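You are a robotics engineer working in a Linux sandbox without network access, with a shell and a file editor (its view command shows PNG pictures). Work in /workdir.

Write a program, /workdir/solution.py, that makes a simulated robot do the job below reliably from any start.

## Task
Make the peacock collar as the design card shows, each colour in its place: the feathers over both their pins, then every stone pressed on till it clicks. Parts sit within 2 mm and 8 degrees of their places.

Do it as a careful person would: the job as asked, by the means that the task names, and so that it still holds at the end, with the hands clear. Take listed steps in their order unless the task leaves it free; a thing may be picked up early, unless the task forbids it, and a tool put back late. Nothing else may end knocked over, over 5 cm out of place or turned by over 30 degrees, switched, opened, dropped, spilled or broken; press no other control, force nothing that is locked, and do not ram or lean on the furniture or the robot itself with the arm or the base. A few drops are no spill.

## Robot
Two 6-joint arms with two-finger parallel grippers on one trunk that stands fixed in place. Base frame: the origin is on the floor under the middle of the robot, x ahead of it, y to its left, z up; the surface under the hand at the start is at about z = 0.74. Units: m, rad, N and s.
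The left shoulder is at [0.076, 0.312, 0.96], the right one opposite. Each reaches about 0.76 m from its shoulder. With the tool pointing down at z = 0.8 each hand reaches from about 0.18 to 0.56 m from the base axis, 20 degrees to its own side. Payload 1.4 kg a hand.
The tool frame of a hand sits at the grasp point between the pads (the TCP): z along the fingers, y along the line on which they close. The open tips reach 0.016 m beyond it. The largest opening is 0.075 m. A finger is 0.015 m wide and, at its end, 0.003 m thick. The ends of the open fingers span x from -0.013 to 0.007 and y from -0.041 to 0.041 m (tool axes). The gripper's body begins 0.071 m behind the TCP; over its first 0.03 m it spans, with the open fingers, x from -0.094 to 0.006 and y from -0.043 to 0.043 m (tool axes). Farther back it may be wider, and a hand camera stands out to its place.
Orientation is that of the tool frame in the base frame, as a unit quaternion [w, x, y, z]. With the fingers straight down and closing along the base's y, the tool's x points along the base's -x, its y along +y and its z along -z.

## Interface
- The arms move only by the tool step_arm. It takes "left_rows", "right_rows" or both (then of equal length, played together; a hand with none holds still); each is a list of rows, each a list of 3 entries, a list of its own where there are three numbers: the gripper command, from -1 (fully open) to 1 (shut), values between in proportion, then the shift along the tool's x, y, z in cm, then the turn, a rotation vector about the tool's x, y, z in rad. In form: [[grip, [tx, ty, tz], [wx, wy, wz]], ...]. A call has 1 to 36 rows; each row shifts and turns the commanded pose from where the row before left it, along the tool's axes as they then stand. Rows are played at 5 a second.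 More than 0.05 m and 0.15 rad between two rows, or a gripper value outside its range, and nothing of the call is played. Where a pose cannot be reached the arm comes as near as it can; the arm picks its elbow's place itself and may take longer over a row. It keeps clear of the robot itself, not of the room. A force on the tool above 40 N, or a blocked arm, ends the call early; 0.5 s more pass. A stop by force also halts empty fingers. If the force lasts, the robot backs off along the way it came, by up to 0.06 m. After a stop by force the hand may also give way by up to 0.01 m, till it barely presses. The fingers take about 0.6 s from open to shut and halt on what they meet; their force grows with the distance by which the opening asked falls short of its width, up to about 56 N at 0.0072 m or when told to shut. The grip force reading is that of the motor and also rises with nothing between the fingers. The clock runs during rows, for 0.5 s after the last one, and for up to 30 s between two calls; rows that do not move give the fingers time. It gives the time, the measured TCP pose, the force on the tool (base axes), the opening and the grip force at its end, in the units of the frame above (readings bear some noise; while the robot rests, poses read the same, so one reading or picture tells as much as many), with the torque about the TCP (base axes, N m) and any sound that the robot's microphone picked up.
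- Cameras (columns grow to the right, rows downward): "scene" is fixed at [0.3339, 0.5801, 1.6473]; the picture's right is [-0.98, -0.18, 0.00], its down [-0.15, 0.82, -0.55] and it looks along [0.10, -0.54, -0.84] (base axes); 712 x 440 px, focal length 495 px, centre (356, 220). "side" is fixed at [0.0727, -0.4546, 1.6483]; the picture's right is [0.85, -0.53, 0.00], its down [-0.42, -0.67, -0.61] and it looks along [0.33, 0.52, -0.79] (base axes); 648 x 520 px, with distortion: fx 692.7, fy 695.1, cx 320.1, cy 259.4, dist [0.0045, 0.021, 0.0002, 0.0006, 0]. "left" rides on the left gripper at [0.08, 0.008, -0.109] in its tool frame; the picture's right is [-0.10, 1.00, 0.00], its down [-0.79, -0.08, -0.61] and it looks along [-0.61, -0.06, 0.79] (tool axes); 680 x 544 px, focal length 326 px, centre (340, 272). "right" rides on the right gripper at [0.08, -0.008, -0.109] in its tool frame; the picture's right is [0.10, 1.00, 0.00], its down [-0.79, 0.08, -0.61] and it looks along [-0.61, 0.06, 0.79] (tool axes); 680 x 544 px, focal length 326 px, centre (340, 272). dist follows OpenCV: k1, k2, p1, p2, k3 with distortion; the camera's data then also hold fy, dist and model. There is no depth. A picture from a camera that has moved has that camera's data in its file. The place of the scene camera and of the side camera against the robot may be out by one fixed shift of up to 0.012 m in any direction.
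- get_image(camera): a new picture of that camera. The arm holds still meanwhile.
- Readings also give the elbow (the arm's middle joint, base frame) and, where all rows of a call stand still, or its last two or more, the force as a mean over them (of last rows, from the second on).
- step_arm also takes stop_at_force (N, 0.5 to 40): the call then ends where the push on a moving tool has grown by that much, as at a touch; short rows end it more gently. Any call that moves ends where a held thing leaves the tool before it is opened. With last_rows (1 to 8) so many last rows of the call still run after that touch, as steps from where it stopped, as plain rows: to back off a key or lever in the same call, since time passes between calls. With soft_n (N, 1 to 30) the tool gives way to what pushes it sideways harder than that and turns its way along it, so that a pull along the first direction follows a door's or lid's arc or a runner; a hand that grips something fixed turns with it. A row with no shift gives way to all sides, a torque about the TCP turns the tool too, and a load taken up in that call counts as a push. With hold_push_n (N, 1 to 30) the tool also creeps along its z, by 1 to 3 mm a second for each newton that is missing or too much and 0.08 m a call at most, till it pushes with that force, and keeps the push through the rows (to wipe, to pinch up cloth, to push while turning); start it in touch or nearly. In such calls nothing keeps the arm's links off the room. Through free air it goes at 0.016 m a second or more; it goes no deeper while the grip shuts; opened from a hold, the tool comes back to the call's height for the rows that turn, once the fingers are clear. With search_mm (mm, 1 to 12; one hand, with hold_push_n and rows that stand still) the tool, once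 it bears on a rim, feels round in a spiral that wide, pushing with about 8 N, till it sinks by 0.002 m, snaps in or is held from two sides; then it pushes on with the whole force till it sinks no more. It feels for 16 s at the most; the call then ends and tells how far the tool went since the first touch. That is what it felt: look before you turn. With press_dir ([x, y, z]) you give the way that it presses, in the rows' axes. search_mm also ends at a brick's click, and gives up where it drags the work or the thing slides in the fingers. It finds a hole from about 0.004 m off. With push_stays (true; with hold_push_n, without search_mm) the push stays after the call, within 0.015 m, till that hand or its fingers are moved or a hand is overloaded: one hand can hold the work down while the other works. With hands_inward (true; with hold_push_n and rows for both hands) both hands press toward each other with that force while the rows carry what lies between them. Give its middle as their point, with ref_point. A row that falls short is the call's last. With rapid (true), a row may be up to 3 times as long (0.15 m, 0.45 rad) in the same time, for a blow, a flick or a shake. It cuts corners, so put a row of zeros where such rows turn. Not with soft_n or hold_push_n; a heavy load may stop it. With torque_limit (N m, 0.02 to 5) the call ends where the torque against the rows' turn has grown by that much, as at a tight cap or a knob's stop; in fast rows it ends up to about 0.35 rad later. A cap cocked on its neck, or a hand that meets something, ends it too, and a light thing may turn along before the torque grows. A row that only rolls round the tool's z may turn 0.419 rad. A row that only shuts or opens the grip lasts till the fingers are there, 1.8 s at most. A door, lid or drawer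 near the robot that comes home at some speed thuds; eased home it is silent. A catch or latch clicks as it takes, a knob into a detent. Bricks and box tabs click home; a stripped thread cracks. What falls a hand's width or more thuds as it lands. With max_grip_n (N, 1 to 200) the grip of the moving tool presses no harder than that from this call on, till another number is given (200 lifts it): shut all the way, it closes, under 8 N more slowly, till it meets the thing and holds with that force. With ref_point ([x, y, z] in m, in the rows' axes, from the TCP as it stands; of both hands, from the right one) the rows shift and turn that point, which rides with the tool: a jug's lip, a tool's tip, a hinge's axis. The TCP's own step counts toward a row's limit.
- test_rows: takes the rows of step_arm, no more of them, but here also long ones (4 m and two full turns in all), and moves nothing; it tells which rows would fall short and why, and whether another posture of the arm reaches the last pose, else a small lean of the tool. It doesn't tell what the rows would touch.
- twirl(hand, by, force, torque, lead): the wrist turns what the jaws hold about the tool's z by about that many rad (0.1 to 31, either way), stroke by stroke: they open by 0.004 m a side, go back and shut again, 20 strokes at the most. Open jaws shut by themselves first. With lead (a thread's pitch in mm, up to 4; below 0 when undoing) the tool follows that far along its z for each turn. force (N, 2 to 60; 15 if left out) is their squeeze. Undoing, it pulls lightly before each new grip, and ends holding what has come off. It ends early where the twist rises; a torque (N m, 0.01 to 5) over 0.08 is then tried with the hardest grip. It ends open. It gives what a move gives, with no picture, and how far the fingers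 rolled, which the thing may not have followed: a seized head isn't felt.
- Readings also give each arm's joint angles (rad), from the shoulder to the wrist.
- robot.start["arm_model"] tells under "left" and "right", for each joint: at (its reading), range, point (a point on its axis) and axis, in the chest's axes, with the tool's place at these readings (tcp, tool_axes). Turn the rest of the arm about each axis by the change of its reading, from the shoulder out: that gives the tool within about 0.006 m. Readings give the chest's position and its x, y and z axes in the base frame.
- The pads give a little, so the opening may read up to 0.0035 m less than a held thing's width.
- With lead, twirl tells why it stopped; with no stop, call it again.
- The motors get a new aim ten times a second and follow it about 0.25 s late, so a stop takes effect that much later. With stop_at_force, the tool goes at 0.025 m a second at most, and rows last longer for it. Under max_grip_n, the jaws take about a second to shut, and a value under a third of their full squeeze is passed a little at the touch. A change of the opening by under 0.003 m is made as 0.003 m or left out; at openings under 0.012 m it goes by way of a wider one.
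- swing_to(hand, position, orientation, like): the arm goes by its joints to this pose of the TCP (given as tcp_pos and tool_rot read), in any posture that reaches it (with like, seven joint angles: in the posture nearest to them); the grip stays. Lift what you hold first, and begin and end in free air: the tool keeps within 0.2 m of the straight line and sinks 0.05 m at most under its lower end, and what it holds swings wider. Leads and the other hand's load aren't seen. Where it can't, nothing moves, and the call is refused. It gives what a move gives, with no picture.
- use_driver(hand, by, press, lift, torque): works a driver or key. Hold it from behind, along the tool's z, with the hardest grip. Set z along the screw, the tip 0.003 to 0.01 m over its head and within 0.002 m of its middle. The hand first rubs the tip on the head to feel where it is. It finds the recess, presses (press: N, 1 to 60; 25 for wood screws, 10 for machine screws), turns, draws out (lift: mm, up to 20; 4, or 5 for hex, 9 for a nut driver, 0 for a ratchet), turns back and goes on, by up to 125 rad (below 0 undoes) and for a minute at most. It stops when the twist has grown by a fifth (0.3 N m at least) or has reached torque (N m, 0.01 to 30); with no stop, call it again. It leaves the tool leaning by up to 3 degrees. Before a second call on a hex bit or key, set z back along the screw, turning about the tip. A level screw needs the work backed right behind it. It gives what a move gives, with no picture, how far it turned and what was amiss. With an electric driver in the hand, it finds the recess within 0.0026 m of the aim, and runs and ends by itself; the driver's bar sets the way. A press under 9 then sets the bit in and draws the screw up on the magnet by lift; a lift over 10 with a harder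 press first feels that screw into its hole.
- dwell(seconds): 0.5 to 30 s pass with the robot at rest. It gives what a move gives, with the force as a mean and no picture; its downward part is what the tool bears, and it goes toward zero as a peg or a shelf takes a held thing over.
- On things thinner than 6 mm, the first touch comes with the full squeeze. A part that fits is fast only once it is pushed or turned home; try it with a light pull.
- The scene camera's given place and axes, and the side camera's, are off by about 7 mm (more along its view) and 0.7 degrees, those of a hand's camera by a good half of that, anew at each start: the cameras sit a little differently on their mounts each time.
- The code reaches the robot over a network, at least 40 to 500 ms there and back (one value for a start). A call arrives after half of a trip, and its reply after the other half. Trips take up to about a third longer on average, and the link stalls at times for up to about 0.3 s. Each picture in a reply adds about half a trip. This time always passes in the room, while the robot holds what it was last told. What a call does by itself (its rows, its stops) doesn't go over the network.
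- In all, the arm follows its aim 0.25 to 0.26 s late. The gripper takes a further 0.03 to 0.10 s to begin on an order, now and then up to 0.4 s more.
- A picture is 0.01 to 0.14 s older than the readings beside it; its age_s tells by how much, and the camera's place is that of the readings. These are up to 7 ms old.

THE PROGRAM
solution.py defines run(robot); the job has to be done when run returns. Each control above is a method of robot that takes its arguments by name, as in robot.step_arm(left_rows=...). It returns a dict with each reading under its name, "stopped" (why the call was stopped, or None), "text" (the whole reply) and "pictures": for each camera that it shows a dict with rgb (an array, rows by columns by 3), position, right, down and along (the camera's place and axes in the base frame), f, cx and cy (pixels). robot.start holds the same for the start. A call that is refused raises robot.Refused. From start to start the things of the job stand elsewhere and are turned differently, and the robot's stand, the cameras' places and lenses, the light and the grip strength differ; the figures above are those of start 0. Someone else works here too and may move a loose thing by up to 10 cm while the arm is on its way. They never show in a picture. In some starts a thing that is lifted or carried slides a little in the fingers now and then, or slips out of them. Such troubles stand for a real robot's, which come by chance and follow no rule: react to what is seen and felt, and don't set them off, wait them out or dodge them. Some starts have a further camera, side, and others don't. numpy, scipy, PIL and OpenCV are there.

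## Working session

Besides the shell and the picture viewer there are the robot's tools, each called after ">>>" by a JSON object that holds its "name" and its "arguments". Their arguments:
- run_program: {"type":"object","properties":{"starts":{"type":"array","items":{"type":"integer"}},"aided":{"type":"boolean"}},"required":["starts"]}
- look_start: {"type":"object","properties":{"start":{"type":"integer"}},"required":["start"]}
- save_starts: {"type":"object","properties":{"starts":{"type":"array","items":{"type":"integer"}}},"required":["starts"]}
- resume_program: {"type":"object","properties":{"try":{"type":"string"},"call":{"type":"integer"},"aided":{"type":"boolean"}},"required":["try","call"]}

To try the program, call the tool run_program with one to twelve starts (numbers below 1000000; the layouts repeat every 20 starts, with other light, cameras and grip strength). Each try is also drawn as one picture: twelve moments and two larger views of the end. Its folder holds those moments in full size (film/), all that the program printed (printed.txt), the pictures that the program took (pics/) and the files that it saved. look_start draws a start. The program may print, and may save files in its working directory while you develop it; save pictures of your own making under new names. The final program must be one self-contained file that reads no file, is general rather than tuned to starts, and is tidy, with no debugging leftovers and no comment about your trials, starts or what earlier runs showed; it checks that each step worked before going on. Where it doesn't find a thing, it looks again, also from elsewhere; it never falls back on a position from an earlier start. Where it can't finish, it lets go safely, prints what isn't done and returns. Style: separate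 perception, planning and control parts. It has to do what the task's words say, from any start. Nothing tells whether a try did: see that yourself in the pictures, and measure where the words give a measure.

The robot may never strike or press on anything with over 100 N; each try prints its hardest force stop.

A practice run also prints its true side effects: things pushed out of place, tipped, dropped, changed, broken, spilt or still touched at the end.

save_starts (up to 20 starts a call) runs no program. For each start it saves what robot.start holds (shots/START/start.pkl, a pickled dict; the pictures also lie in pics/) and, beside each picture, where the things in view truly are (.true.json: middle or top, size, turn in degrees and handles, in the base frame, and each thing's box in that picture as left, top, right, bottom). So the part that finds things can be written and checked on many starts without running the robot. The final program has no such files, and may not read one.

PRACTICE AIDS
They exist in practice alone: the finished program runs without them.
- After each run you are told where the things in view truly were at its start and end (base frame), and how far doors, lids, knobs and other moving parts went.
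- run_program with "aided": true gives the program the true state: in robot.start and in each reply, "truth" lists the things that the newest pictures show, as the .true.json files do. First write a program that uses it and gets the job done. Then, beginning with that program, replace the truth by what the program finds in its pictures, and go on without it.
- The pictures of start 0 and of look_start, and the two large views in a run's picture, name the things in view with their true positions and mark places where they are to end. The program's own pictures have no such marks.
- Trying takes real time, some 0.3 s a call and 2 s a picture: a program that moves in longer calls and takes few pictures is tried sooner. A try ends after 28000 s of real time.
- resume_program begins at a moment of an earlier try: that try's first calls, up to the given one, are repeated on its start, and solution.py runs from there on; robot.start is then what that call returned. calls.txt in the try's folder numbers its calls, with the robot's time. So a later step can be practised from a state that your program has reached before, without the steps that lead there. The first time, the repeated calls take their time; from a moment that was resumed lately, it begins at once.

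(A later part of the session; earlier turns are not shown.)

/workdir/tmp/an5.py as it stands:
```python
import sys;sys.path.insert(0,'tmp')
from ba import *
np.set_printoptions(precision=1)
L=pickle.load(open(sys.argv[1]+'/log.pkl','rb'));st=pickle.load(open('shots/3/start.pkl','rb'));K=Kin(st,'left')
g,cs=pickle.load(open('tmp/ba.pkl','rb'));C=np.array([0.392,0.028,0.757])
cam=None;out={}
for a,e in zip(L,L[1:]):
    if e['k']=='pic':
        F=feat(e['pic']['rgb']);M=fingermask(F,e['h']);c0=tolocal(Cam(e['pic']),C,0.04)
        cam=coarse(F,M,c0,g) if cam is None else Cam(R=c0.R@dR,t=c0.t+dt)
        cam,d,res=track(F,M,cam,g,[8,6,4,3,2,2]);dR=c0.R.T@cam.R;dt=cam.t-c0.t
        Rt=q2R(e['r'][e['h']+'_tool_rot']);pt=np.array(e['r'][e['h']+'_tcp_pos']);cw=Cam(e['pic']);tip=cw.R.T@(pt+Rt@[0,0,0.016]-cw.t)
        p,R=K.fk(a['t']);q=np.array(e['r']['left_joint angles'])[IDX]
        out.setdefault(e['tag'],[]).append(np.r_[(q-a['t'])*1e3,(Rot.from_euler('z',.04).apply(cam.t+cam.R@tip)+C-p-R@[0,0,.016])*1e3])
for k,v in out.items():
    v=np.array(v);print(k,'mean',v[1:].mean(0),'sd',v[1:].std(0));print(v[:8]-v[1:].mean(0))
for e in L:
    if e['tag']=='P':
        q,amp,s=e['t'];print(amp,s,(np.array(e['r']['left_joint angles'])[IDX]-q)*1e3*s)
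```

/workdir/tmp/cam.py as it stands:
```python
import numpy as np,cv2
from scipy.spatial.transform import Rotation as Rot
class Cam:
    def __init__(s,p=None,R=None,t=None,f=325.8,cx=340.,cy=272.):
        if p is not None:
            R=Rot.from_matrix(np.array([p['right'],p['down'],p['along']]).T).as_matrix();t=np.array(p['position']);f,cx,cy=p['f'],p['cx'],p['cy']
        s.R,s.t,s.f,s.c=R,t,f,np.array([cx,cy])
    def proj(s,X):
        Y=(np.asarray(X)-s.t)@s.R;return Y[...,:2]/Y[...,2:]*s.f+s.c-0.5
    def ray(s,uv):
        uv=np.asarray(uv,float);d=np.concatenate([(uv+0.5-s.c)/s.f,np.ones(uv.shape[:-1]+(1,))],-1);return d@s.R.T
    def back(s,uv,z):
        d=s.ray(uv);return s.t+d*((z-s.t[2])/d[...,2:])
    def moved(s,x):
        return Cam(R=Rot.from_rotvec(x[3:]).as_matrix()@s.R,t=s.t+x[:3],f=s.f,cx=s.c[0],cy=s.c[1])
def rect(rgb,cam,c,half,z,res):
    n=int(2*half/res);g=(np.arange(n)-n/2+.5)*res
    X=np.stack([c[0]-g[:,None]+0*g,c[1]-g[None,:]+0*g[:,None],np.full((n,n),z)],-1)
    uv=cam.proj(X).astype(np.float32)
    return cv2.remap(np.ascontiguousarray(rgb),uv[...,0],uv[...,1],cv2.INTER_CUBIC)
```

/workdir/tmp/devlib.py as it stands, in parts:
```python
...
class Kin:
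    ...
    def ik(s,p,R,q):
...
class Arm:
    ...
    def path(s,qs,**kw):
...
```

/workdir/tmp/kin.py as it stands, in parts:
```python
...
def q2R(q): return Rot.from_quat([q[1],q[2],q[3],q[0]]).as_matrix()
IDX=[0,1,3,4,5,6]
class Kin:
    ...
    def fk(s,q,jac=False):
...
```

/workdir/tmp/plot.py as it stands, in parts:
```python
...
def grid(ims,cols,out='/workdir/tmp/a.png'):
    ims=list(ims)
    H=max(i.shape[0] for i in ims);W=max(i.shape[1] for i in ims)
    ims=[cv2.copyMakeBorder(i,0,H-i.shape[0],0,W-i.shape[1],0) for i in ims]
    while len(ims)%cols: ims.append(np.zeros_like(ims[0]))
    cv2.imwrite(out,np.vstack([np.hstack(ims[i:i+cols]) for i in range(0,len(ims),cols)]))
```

```bash
cd /workdir; python3 tmp/an5.py runs/006_start3
```

```text
C mean [ 1.4  6.  10.1  1.9  3.3  2.9 -7.5 -6.3 -5.8] sd [1.8 3.2 5.3 3.8 1.2 2.4 0.9 0.5 0.6]
[[  0.4  -0.6   5.   -8.4  -1.5  -0.1   0.3  -0.3  -1.2]
 [  2.7  -7.2   9.   -5.6   0.5   1.   -1.   -0.1   0.8]
 [  0.2  -0.2   2.1  -1.   -2.    0.6  -0.4  -0.5  -0.2]
 [ -1.2  -0.1   7.1  -5.5  -0.1  -0.5  -0.7   0.6  -1.6]
 [ -2.4   0.3  -0.6  -2.1  -0.2  -2.5   1.1   0.    0.5]
 [ -1.1   0.2   1.1   0.5   0.4  -2.1  -0.1   0.3  -0.5]
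 [ -1.1   5.2 -10.9   4.2  -0.1  -4.2   2.   -0.7   0.3]
 [ -2.2   1.7  -5.5   5.8  -2.6  -2.2   0.5   0.5   0.2]]
W mean [-1.2 11.3  3.  -0.5 -0.8 -1.2 -6.  -8.1 -6.8] sd [1.6 1.  0.5 2.3 2.2 2.  0.6 0.6 0.3]
[[-2.6  0.8  0.5  0.7  0.1  3.2  0.4  1.5 -0.3]
 [-2.6  0.8  0.5  0.8 -2.5  0.2 -0.1  0.5 -0.2]
 [ 1.4  0.8  0.5  2.6 -0.9 -1.4 -0.6  1.2 -0.6]
 [-0.6 -1.2  0.5 -3.9  2.4  0.3  1.4  0.7  0.1]
 [-0.6 -1.2  0.5  1.9  0.3 -1.  -0.7  0.6  0.2]
 [ 3.4  0.8  0.5 -1.3  1.5  4.9  0.1 -0.5 -0. ]
 [ 1.4  0.8 -0.5 -1.2 -0.   1.   0.3 -0.6  0.1]
 [-0.6 -1.2 -0.5 -0.6 -2.1 -1.4 -0.2 -0.2  0.3]]
0.8 1 [2. 2. 2. 0. 2. 0.]
0.8 1 [ 0. -2.  9.  0.  0.  0.]
0.8 -1 [-0. -0. -2. -0. -0.  1.]
0.8 -1 [-0. -2. -0.  4. -0. -0.]
1.0 1 [ 0.  0. 12.  2.  2.  5.]
1.0 1 [2. 0. 9. 0. 3. 3.]
1.0 -1 [-0. -0. -0. -2.  1.  1.]
1.0 -1 [-0. -0.  2. -1.  2.  2.]
1.2 1 [0. 1. 7. 4. 2. 0.]
1.2 1 [ 2.  0. 12.  0.  3.  5.]
1.2 -1 [ 2.  1. -2.  4.  3.  3.]
1.2 -1 [-2. -0. -2.  5. -0. -0.]
1.4 1 [-4.  1. 10.  5.  3.  1.]
1.4 1 [2. 2. 9. 7. 0. 0.]
1.4 -1 [ 2.  3.  5.  3. -0.  1.]
1.4 -1 [-0.  7. -0.  2. -0. -0.]
1.6 1 [ 0.  5. 17.  0.  4.  5.]
1.6 1 [2. 9. 9. 2. 7. 5.]
1.6 -1 [-2.  4.  2.  4.  2.  2.]
1.6 -1 [ 2.  9. -0.  7. -0.  1.]
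1.8 1 [ 0.  4. 21.  2.  3.  3.]
1.8 1 [ 0.  2. 26.  0.  2.  2.]
1.8 -1 [-0. 13.  7. -2.  3.  2.]
1.8 -1 [ 4. 13.  2.  4.  4.  7.]
2.0 1 [-1.  8. 16.  7.  4.  2.]
2.0 1 [ 1. 14.  9.  7.  3.  0.]
2.0 -1 [ 1. 12.  7.  5.  5.  2.]
2.0 -1 [-0. 10. -2.  2.  4. -2.]
2.3 1 [ 3. 12. 17.  4.  2.  9.]
2.3 1 [ 4. 10. 12. 14.  4.  8.]
2.3 -1 [-1. 21. -0.  2.  6.  5.]
2.3 -1 [ 1. 10.  3.  4.  8.  5.]
```

```bash
cd /workdir; cat > tmp/an6.py <<'E'
import pickle,sys;sys.path.insert(0,'tmp')
from kin import *
np.set_printoptions(suppress=True,linewidth=200,precision=1)
st=pickle.load(open('shots/3/start.pkl','rb'));K=Kin(st,'left')
for run in('005','006'):
  L=pickle.load(open(f'runs/{run}_start3/log.pkl','rb'))
  for tag in 'ABCW':
    E=[e for e in L if e['tag']==tag and 't' in e][1:]
    if len(E)<5:continue
    T=np.array([e['t'] for e in E]);Q=np.array([np.array(e['r']['left_joint angles'])[IDX] for e in E])
    X=[];Y=[]
    p0,R0=K.fk(T.mean(0))
    for e in E:
        p,R=K.fk(e['t']);X.append(np.r_[p-p0,Rot.from_matrix(R@R0.T).as_rotvec()]*1e3)
        Y.append(np.r_[np.array(e['r']['left_tcp_pos'])-p0,Rot.from_matrix(q2R(e['r']['left_tool_rot'])@R0.T).as_rotvec()]*1e3)
    X=np.array(X);Y=np.array(Y)
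    print(tag,'joint slope',np.array([np.polyfit(T[:,i],Q[:,i],1)[0] for i in range(6)]),'cart slope',np.array([np.polyfit(X[:,i],Y[:,i],1)[0] for i in range(6)]),'sdX',X.std(0),'sd err',(Y-X).std(0))
    if tag in'BC': print(np.c_[(T-T.mean(0))*1e3,(Q-Q.mean(0))*1e3])
E
python3 tmp/an6.py 2>&1 | grep -v -i warn
```

```text
  print(tag,'joint slope',np.array([np.polyfit(T[:,i],Q[:,i],1)[0] for i in range(6)]),'cart slope',np.array([np.polyfit(X[:,i],Y[:,i],1)[0] for i in range(6)]),'sdX',X.std(0),'sd err',(Y-X).std(0))
  print(tag,'joint slope',np.array([np.polyfit(T[:,i],Q[:,i],1)[0] for i in range(6)]),'cart slope',np.array([np.polyfit(X[:,i],Y[:,i],1)[0] for i in range(6)]),'sdX',X.std(0),'sd err',(Y-X).std(0))
  print(tag,'joint slope',np.array([np.polyfit(T[:,i],Q[:,i],1)[0] for i in range(6)]),'cart slope',np.array([np.polyfit(X[:,i],Y[:,i],1)[0] for i in range(6)]),'sdX',X.std(0),'sd err',(Y-X).std(0))
A joint slope [1.1 1.1 0.8 0.5 0.8 1.1] cart slope [0.8 1.1 0.9 0.8 0.9 1.1] sdX [1.4 1.2 1.5 4.4 4.3 3.5] sd err [0.7 1.  1.7 3.1 4.5 1.2]
B joint slope [1.  0.7 1.  1.4 1.1 1. ] cart slope [0.9 0.9 1.2 0.9 1.  0.9] sdX [1.1 1.5 1.1 2.9 5.1 3. ] sd err [0.6 0.5 1.2 1.7 1.2 2.2]
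[[ 3.1 -1.7  2.  -0.1 -0.7  3.1  4.9 -0.3  6.2 -6.5 -1.7  1.8]
 [-2.3  1.1  1.6  4.2 -4.9  2.5 -0.1  3.7 -0.8  5.5 -3.7  3.8]
 [ 2.9  3.4 -5.4  3.5  3.8  4.8  4.9 -2.3 -2.8  3.5  5.3  3.8]
 [-4.9  3.5  3.3  3.1 -1.2 -2.5 -4.1  3.7  1.2  5.5 -1.7 -2.2]
 [ 1.6  3.  -2.9  0.3 -1.6  4.5  4.9  1.7 -4.8  5.5  0.3  8.8]
 [-6.   1.1  0.6 -4.8  1.2 -4.6 -6.1 -0.3  4.2 -6.5  1.3 -3.2]
 [ 1.2 -1.1  3.7 -4.4  2.4 -4.1 -0.1  6.7  4.2 -9.5  1.3 -3.2]
 [-3.  -2.   4.1  0.5 -3.4 -2.4 -6.1 -2.3  4.2 -1.5 -5.7 -3.2]
 [ 2.5 -4.  -4.3 -2.2 -0.2  0.7  0.9 -5.3 -5.8  0.5  0.3  1.8]
 [ 1.7 -0.7 -2.7 -1.   2.2  1.5 -2.1 -0.3 -4.8  0.5  1.3 -3.2]
 [ 3.2 -2.6 -0.   0.8  2.5 -3.4  2.9 -5.3 -0.8  2.5  3.3 -5.2]]
C joint slope [0.7 1.2 0.3 1.  1.1 0.8] cart slope [0.7 0.7 0.9 0.8 0.9 1.3] sdX [1.4 1.2 1.5 4.4 4.3 3.5] sd err [0.8 0.4 0.6 2.1 2.4 1.7]
[[ 1.4  2.5  0.5  4.   2.3 -4.3  4.1 -4.7  9.5 -1.6  2.8 -3.4]
 [ 3.9 -4.5  2.3 -3.6  2.8  1.   4.1 -4.7  4.5 -4.6  0.8  1.6]
 [-1.7 -0.6 -4.7 -4.1  0.9  2.1 -2.9 -0.7  2.5 -9.6  0.8  1.6]
 [ 1.5 -1.   5.   4.4  1.   2.1 -0.9 -0.7  4.5  2.4  0.8 -0.4]
 [ 2.2 -0.9 -3.6  1.8 -0.6 -1.3  1.1 -0.7 -2.5  2.4 -0.2 -3.4]
 [ 0.2  4.1  4.4 -1.8 -0.1 -1.2 -0.9  9.3 -6.5  2.4 -0.2 -5.4]
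 [ 1.2 -1.4 -1.   3.5 -3.5  1.9 -0.9  0.3 -6.5  9.4 -6.2 -0.4]
 [-3.9  3.5  2.9 -3.   3.  -3.8 -0.9  4.3  2.5 -4.6  4.8 -0.4]
 [-1.3 -3.3 -0.5  2.6 -3.5 -3.8  1.1 -0.7 -2.5  5.4 -2.2 -0.4]
 [-0.7 -2.8 -4.   0.4 -2.8  2.4 -0.9 -7.7 -0.5 -1.6 -2.2  3.6]
 [-2.7  4.6 -1.3 -4.3  0.5  4.9 -2.9  6.3 -4.5  0.4  0.8  6.6]]
W joint slope [0.5 0.5 0.5 1.3 0.7 1.1] cart slope [1.4 0.9 0.9 1.  1.1 1.1] sdX [0.7 0.6 0.  2.6 3.3 3.3] sd err [0.6 0.6 0.2 1.7 2.7 2.3]
```

```bash
cd /workdir; cat > tmp/cal.py <<'E'
import sys;sys.path.insert(0,'tmp')
from ba import *
L=pickle.load(open('runs/004_start3/log.pkl','rb'));st=pickle.load(open('shots/3/start.pkl','rb'))
Pc=[e for e in L if e['k']=='pic' and e['tag']=='collar']
g,cs=pickle.load(open('tmp/ba.pkl','rb'))
h='left';K=Kin(st,h);D=[]
for e,(R,t) in zip(Pc,cs):
    if e['h']!=h:continue
    cw=Cam(e['pic']);pt=np.array(e['r'][h+'_tcp_pos']);Rt=q2R(e['r'][h+'_tool_rot'])
    D.append((cw,pt,Rt,R,t*0.995,np.array(e['r'][h+'_joint angles'])[IDX]))
mR=Rot.from_matrix([d[2].T@d[0].R for d in D]).mean().as_matrix();mt=np.mean([d[2].T@(d[0].t-d[1]) for d in D],0)
print(mR,mt*1e3,np.std([d[2].T@(d[0].t-d[1]) for d in D],0)*1e3)
Q=[K.ik(d[0].t-d[0].R@mR.T@mt,d[0].R@mR.T,d[5]) for d in D]
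print((np.array(Q)-[d[5] for d in D]).std(0)*1e3)
def model(x,q,use):
    p,R,J=K.fk(q,True);com=R@[-0.044,0,-0.12]
    grav=-(J[2]+np.cross(J[3:].T,com)[:,2])
    p,R=K.fk(q+x[:6]+x[15:21]*grav*use)
    return p+R@(mt+x[6:9]),R@Rot.from_rotvec(x[9:12]).as_matrix()@mR
def res(x,use,S):
    Rz=Rot.from_rotvec([x[21],x[22],x[14]]).as_matrix();C=np.array([0.392+x[12],0.028+x[13],0.757+x[23]]);o=[]
    for q,d in zip(Q,D):
        t,R=model(x,q,use);Rm=Rz@d[3];tip=mR.T@([0,0,.016]-mt)
        o.append(np.r_[(Rz@d[4]+C+Rm@tip-t-R@tip)*1e3,np.degrees(Rot.from_matrix(Rm@R.T).as_rotvec())])
    return np.array(o)
for name,use,tilt in(('offsets',0,1e-6),('+sag',1,1e-6),('+tilt',1,.01)):
    S=np.r_[[.03]*6,[.005]*3,[.05]*3,.05,.05,.1,[.05]*6,tilt,tilt,.003]
    r=least_squares(lambda x:np.r_[(res(x*S,use,S)/[.6,.6,.2,.05,.05,.15]).ravel(),x],np.zeros(24));x=r.x*S
    print(name,'dq',x[:6]*1e3,'mount',x[6:9]*1e3,np.degrees(x[9:12]),'C',x[12:15]*1e3,'sag',x[15:21]*1e3,x[21:]*1e3);print(res(x,use,S).std(0))
    if name=='+sag':print(res(x,use,S))
E
python3 tmp/cal.py
```

```text
[[-0.1  -0.79 -0.61]
 [ 1.   -0.08 -0.06]
 [-0.   -0.61  0.79]] [  80.95    8.07 -108.3 ] [0.19 0.15 0.16]
[0.64 0.9  0.79 1.04 1.59 0.73]
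offsets dq [ 1.77 -4.19 15.77 -0.92 31.48 -4.58] mount [-3.35 -1.75  1.45] [-0.72 -0.22  1.83] C [ 4.68 12.17 -1.73] sag [ 0. -0. -0.  0.  0. -0.] [-0.    0.    0.26]
[0.51 0.86 0.46 0.08 0.12 0.17]
+sag dq [ 1.84  3.84  3.52 -0.37 31.24 -4.1 ] mount [-3.3  -1.82  2.45] [-0.74 -0.25  1.8 ] C [ 5.4  11.59 -0.88] sag [ 0.   -9.44 29.83 55.48 45.3  -0.02] [-0.    0.   -1.21]
[0.47 0.86 0.46 0.07 0.09 0.17]
[[-0.2   0.55  0.42  0.01 -0.01  0.15]
 [ 0.38  0.61  0.39 -0.01  0.06  0.15]
 [ 1.03  0.82 -0.28  0.04  0.07  0.15]
 [-0.03 -1.57  0.18 -0.13 -0.14 -0.07]
 [-0.08  0.58 -0.6  -0.12  0.22 -0.02]
 [-0.09  0.84 -0.74  0.05 -0.04 -0.13]
 [-0.38 -0.55  0.46  0.01 -0.09 -0.31]
 [ 0.   -1.69  0.44 -0.1  -0.15 -0.07]
 [ 0.57  0.43  0.12  0.07 -0.06  0.27]
 [-0.08 -0.44  0.72  0.08  0.05 -0.18]
 [-0.41  0.12 -0.33  0.02 -0.01  0.16]
 [-0.97 -0.62 -0.15  0.03 -0.02 -0.2 ]
 [ 0.27  0.9  -0.62  0.08  0.01  0.12]]
+tilt dq [ 1.68  8.7   0.14  0.45 21.7  -2.82] mount [-3.48 -1.98  2.14] [-0.74 -0.23  1.71] C [ 3.1  10.5   1.37] sag [-0.   -6.64 41.56 53.2  81.   -0.01] [-3.99 11.04 -3.22]
[0.47 0.87 0.32 0.07 0.09 0.13]
```

```bash
cd /workdir; cat > tmp/col.py <<'E'
import sys;sys.path.insert(0,'tmp')
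from ba import *
import json
FE=['lblue','green','green','teal','teal','green','green','purple','purple','s_green','s_blue','s_blue','s_orange','s_orange','s_blue','s_blue']
out={};ims=[]
for s in range(20):
    d=pickle.load(open(f'shots/{s}/start.pkl','rb'))
    allT=max((json.load(open(f'shots/{s}/pics/000_{c}.true.json'))['things'] for c in('scene','side')),key=len)
    for h in('left','right'):
        rgb=d['pictures'][h]['rgb'];hsv=cv2.cvtColor(cv2.GaussianBlur(rgb,(0,0),1),cv2.COLOR_RGB2HSV_FULL).astype(float)
        if h=='left' or s%2: ims.append(cv2.resize(rgb[:300,100:600,::-1],None,fx=.52,fy=.52,interpolation=cv2.INTER_AREA))
        for t in json.load(open(f'shots/{s}/pics/000_{h}.true.json'))['things']:
            x0,y0,x1,y1=t['box']
            if min(x1-x0,y1-y0)<14:continue
            cx,cy=(x0+x1)//2,(y0+y1)//2;w=max(2,(x1-x0)//5);hh=max(2,(y1-y0)//5)
            v=np.median(hsv[cy-hh:cy+hh+1,cx-w:cx+w+1].reshape(-1,3),0);v[0]*=360/256
            k=t['name'][-5:]+'_'+['orange','green','teal','blue','purple'][np.argmin(abs(np.array([20,115,182,230,275])-v[0]))]
            out.setdefault(k,[]).append(v)
for k,v in sorted(out.items()):
    v=np.array(v);print(k,len(v),'H',np.percentile(v[:,0],[0,5,50,95,100]).round(),'S',np.percentile(v[:,1],[0,5,50,95]).round(),'V',np.percentile(v[:,2],[0,5,50,95]).round())
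grid(ims,6)
E
python3 tmp/col.py
```

```text
Traceback (most recent call last):
  File "/workdir/tmp/col.py", line 13, in <module>
    x0,y0,x1,y1=t['box']
                ~^^^^^^^
KeyError: 'box'
```

View /workdir/tmp/a.png

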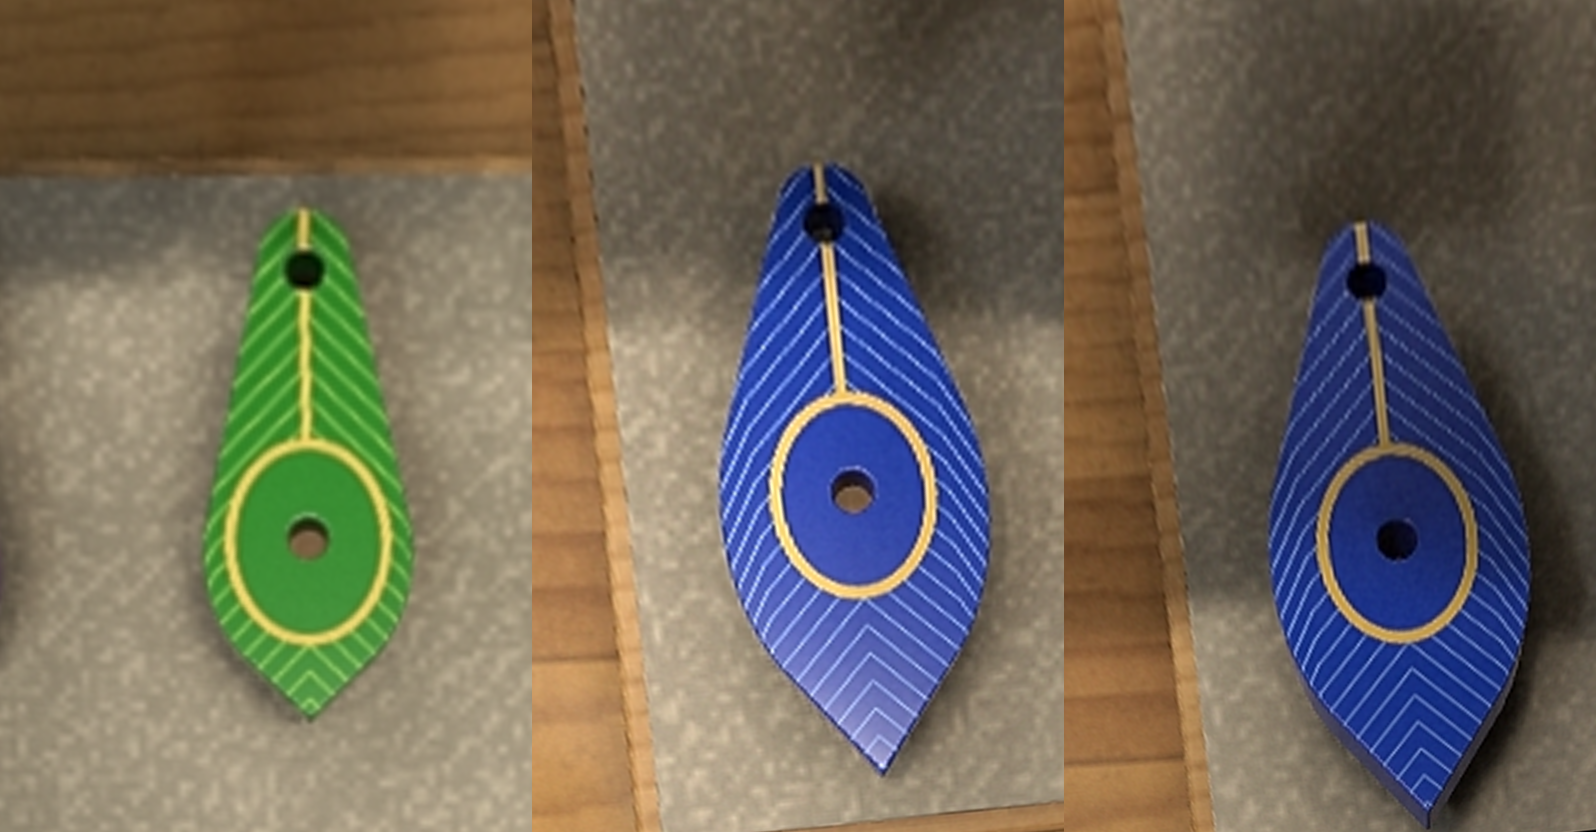

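```bash
cd /workdir; sed -i "s/            x0,y0,x1,y1=t\['box'\]/            if 'box' not in t: continue\n            x0,y0,x1,y1=t['box']/" tmp/col.py; python3 tmp/col.py
```

```text
 drop_blue 32 H [229. 229. 233. 240. 245.] S [ 82. 107. 139. 161.] V [ 67. 102. 138. 178.]
 drop_green 111 H [ 82.  86.  98. 111. 115.] S [121. 146. 161. 172.] V [ 54. 103. 136. 168.]
 drop_orange 2 H [24. 25. 30. 36. 37.] S [65. 66. 76. 87.] V [50. 50. 52. 53.]
 drop_purple 53 H [271. 278. 292. 307. 314.] S [ 88. 103. 116. 144.] V [ 57.  71. 145. 168.]
 drop_teal 54 H [153. 162. 169. 179. 180.] S [108. 116. 149. 183.] V [ 59.  83. 140. 168.]
stone_blue 86 H [228. 231. 235. 240. 243.] S [ 89.  94. 123. 165.] V [106. 115. 146. 169.]
stone_green 18 H [ 79.  80. 102. 113. 118.] S [104. 115. 126. 138.] V [ 98. 103. 120. 150.]
stone_orange 41 H [18. 20. 21. 35. 45.] S [ 96. 125. 190. 204.] V [126. 133. 193. 230.]
```

View /workdir/tmp/a.png

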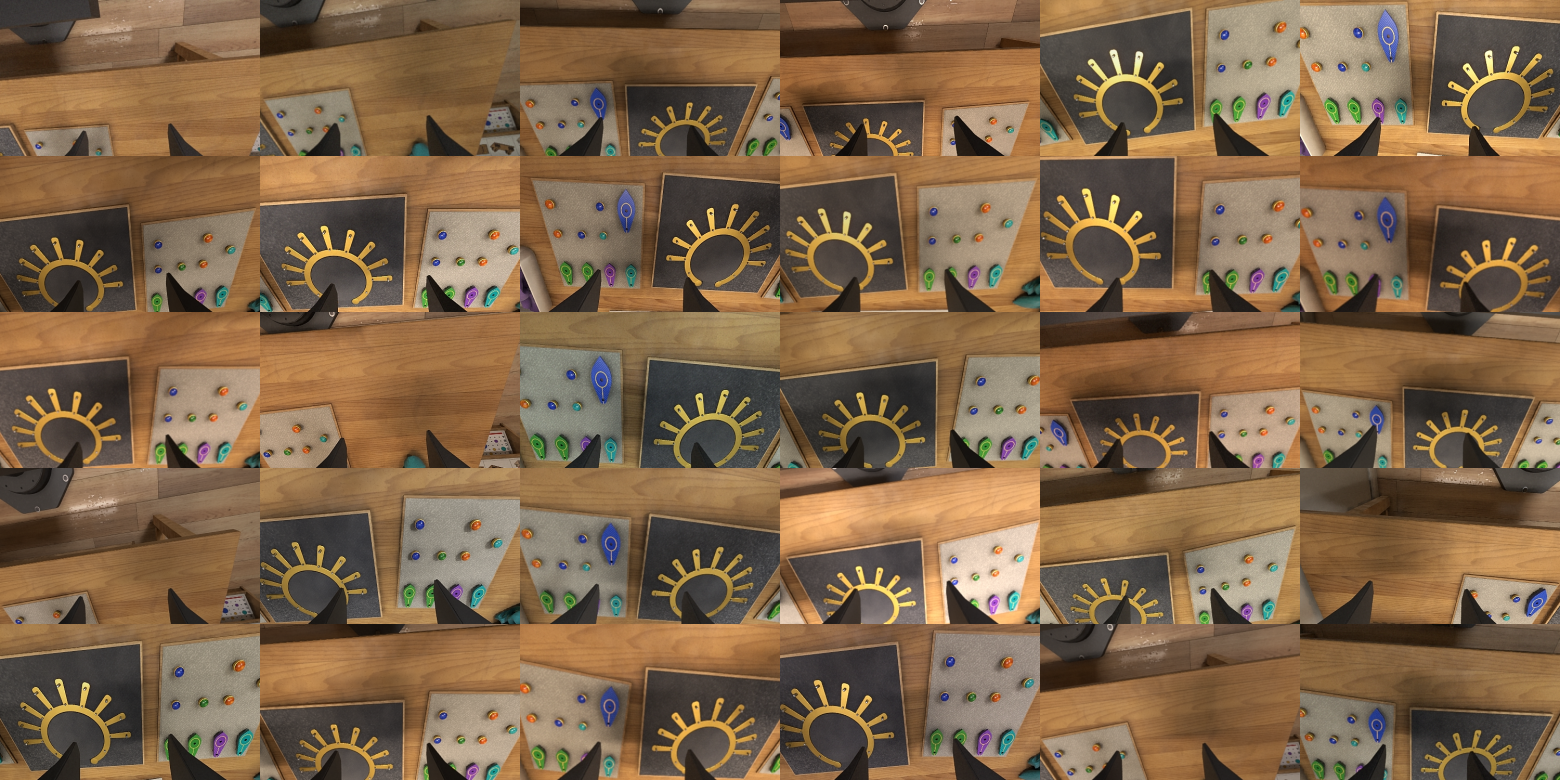

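```bash
cd /workdir; cat > tmp/st0.py <<'E'
import sys;sys.path.insert(0,'tmp')
from ba import *
L=pickle.load(open('runs/004_start3/log.pkl','rb'))
P=[e for e in L if e['k']=='pic' and e['tag']=='parts']
def cell(i,u,v,H=36,S=5):
    return cv2.resize(P[i]['pic']['rgb'][v-H:v+H,u-H:u+H,::-1],None,fx=S,fy=S,interpolation=cv2.INTER_CUBIC)
ims=[cell(6,286,88,40,4),cell(6,235,178,20,8),cell(7,157,103,40,4),cell(7,486,60,40,4),cell(7,340,180,26,6),cell(7,438,168,26,6),cell(5,305,125,100,1.6)]
ims.append(cv2.resize(P[8]['pic']['rgb'][0:320,180:500,::-1],(320,320)))
grid(ims,4)
E
python3 tmp/st0.py
```

```text
(no output)
```

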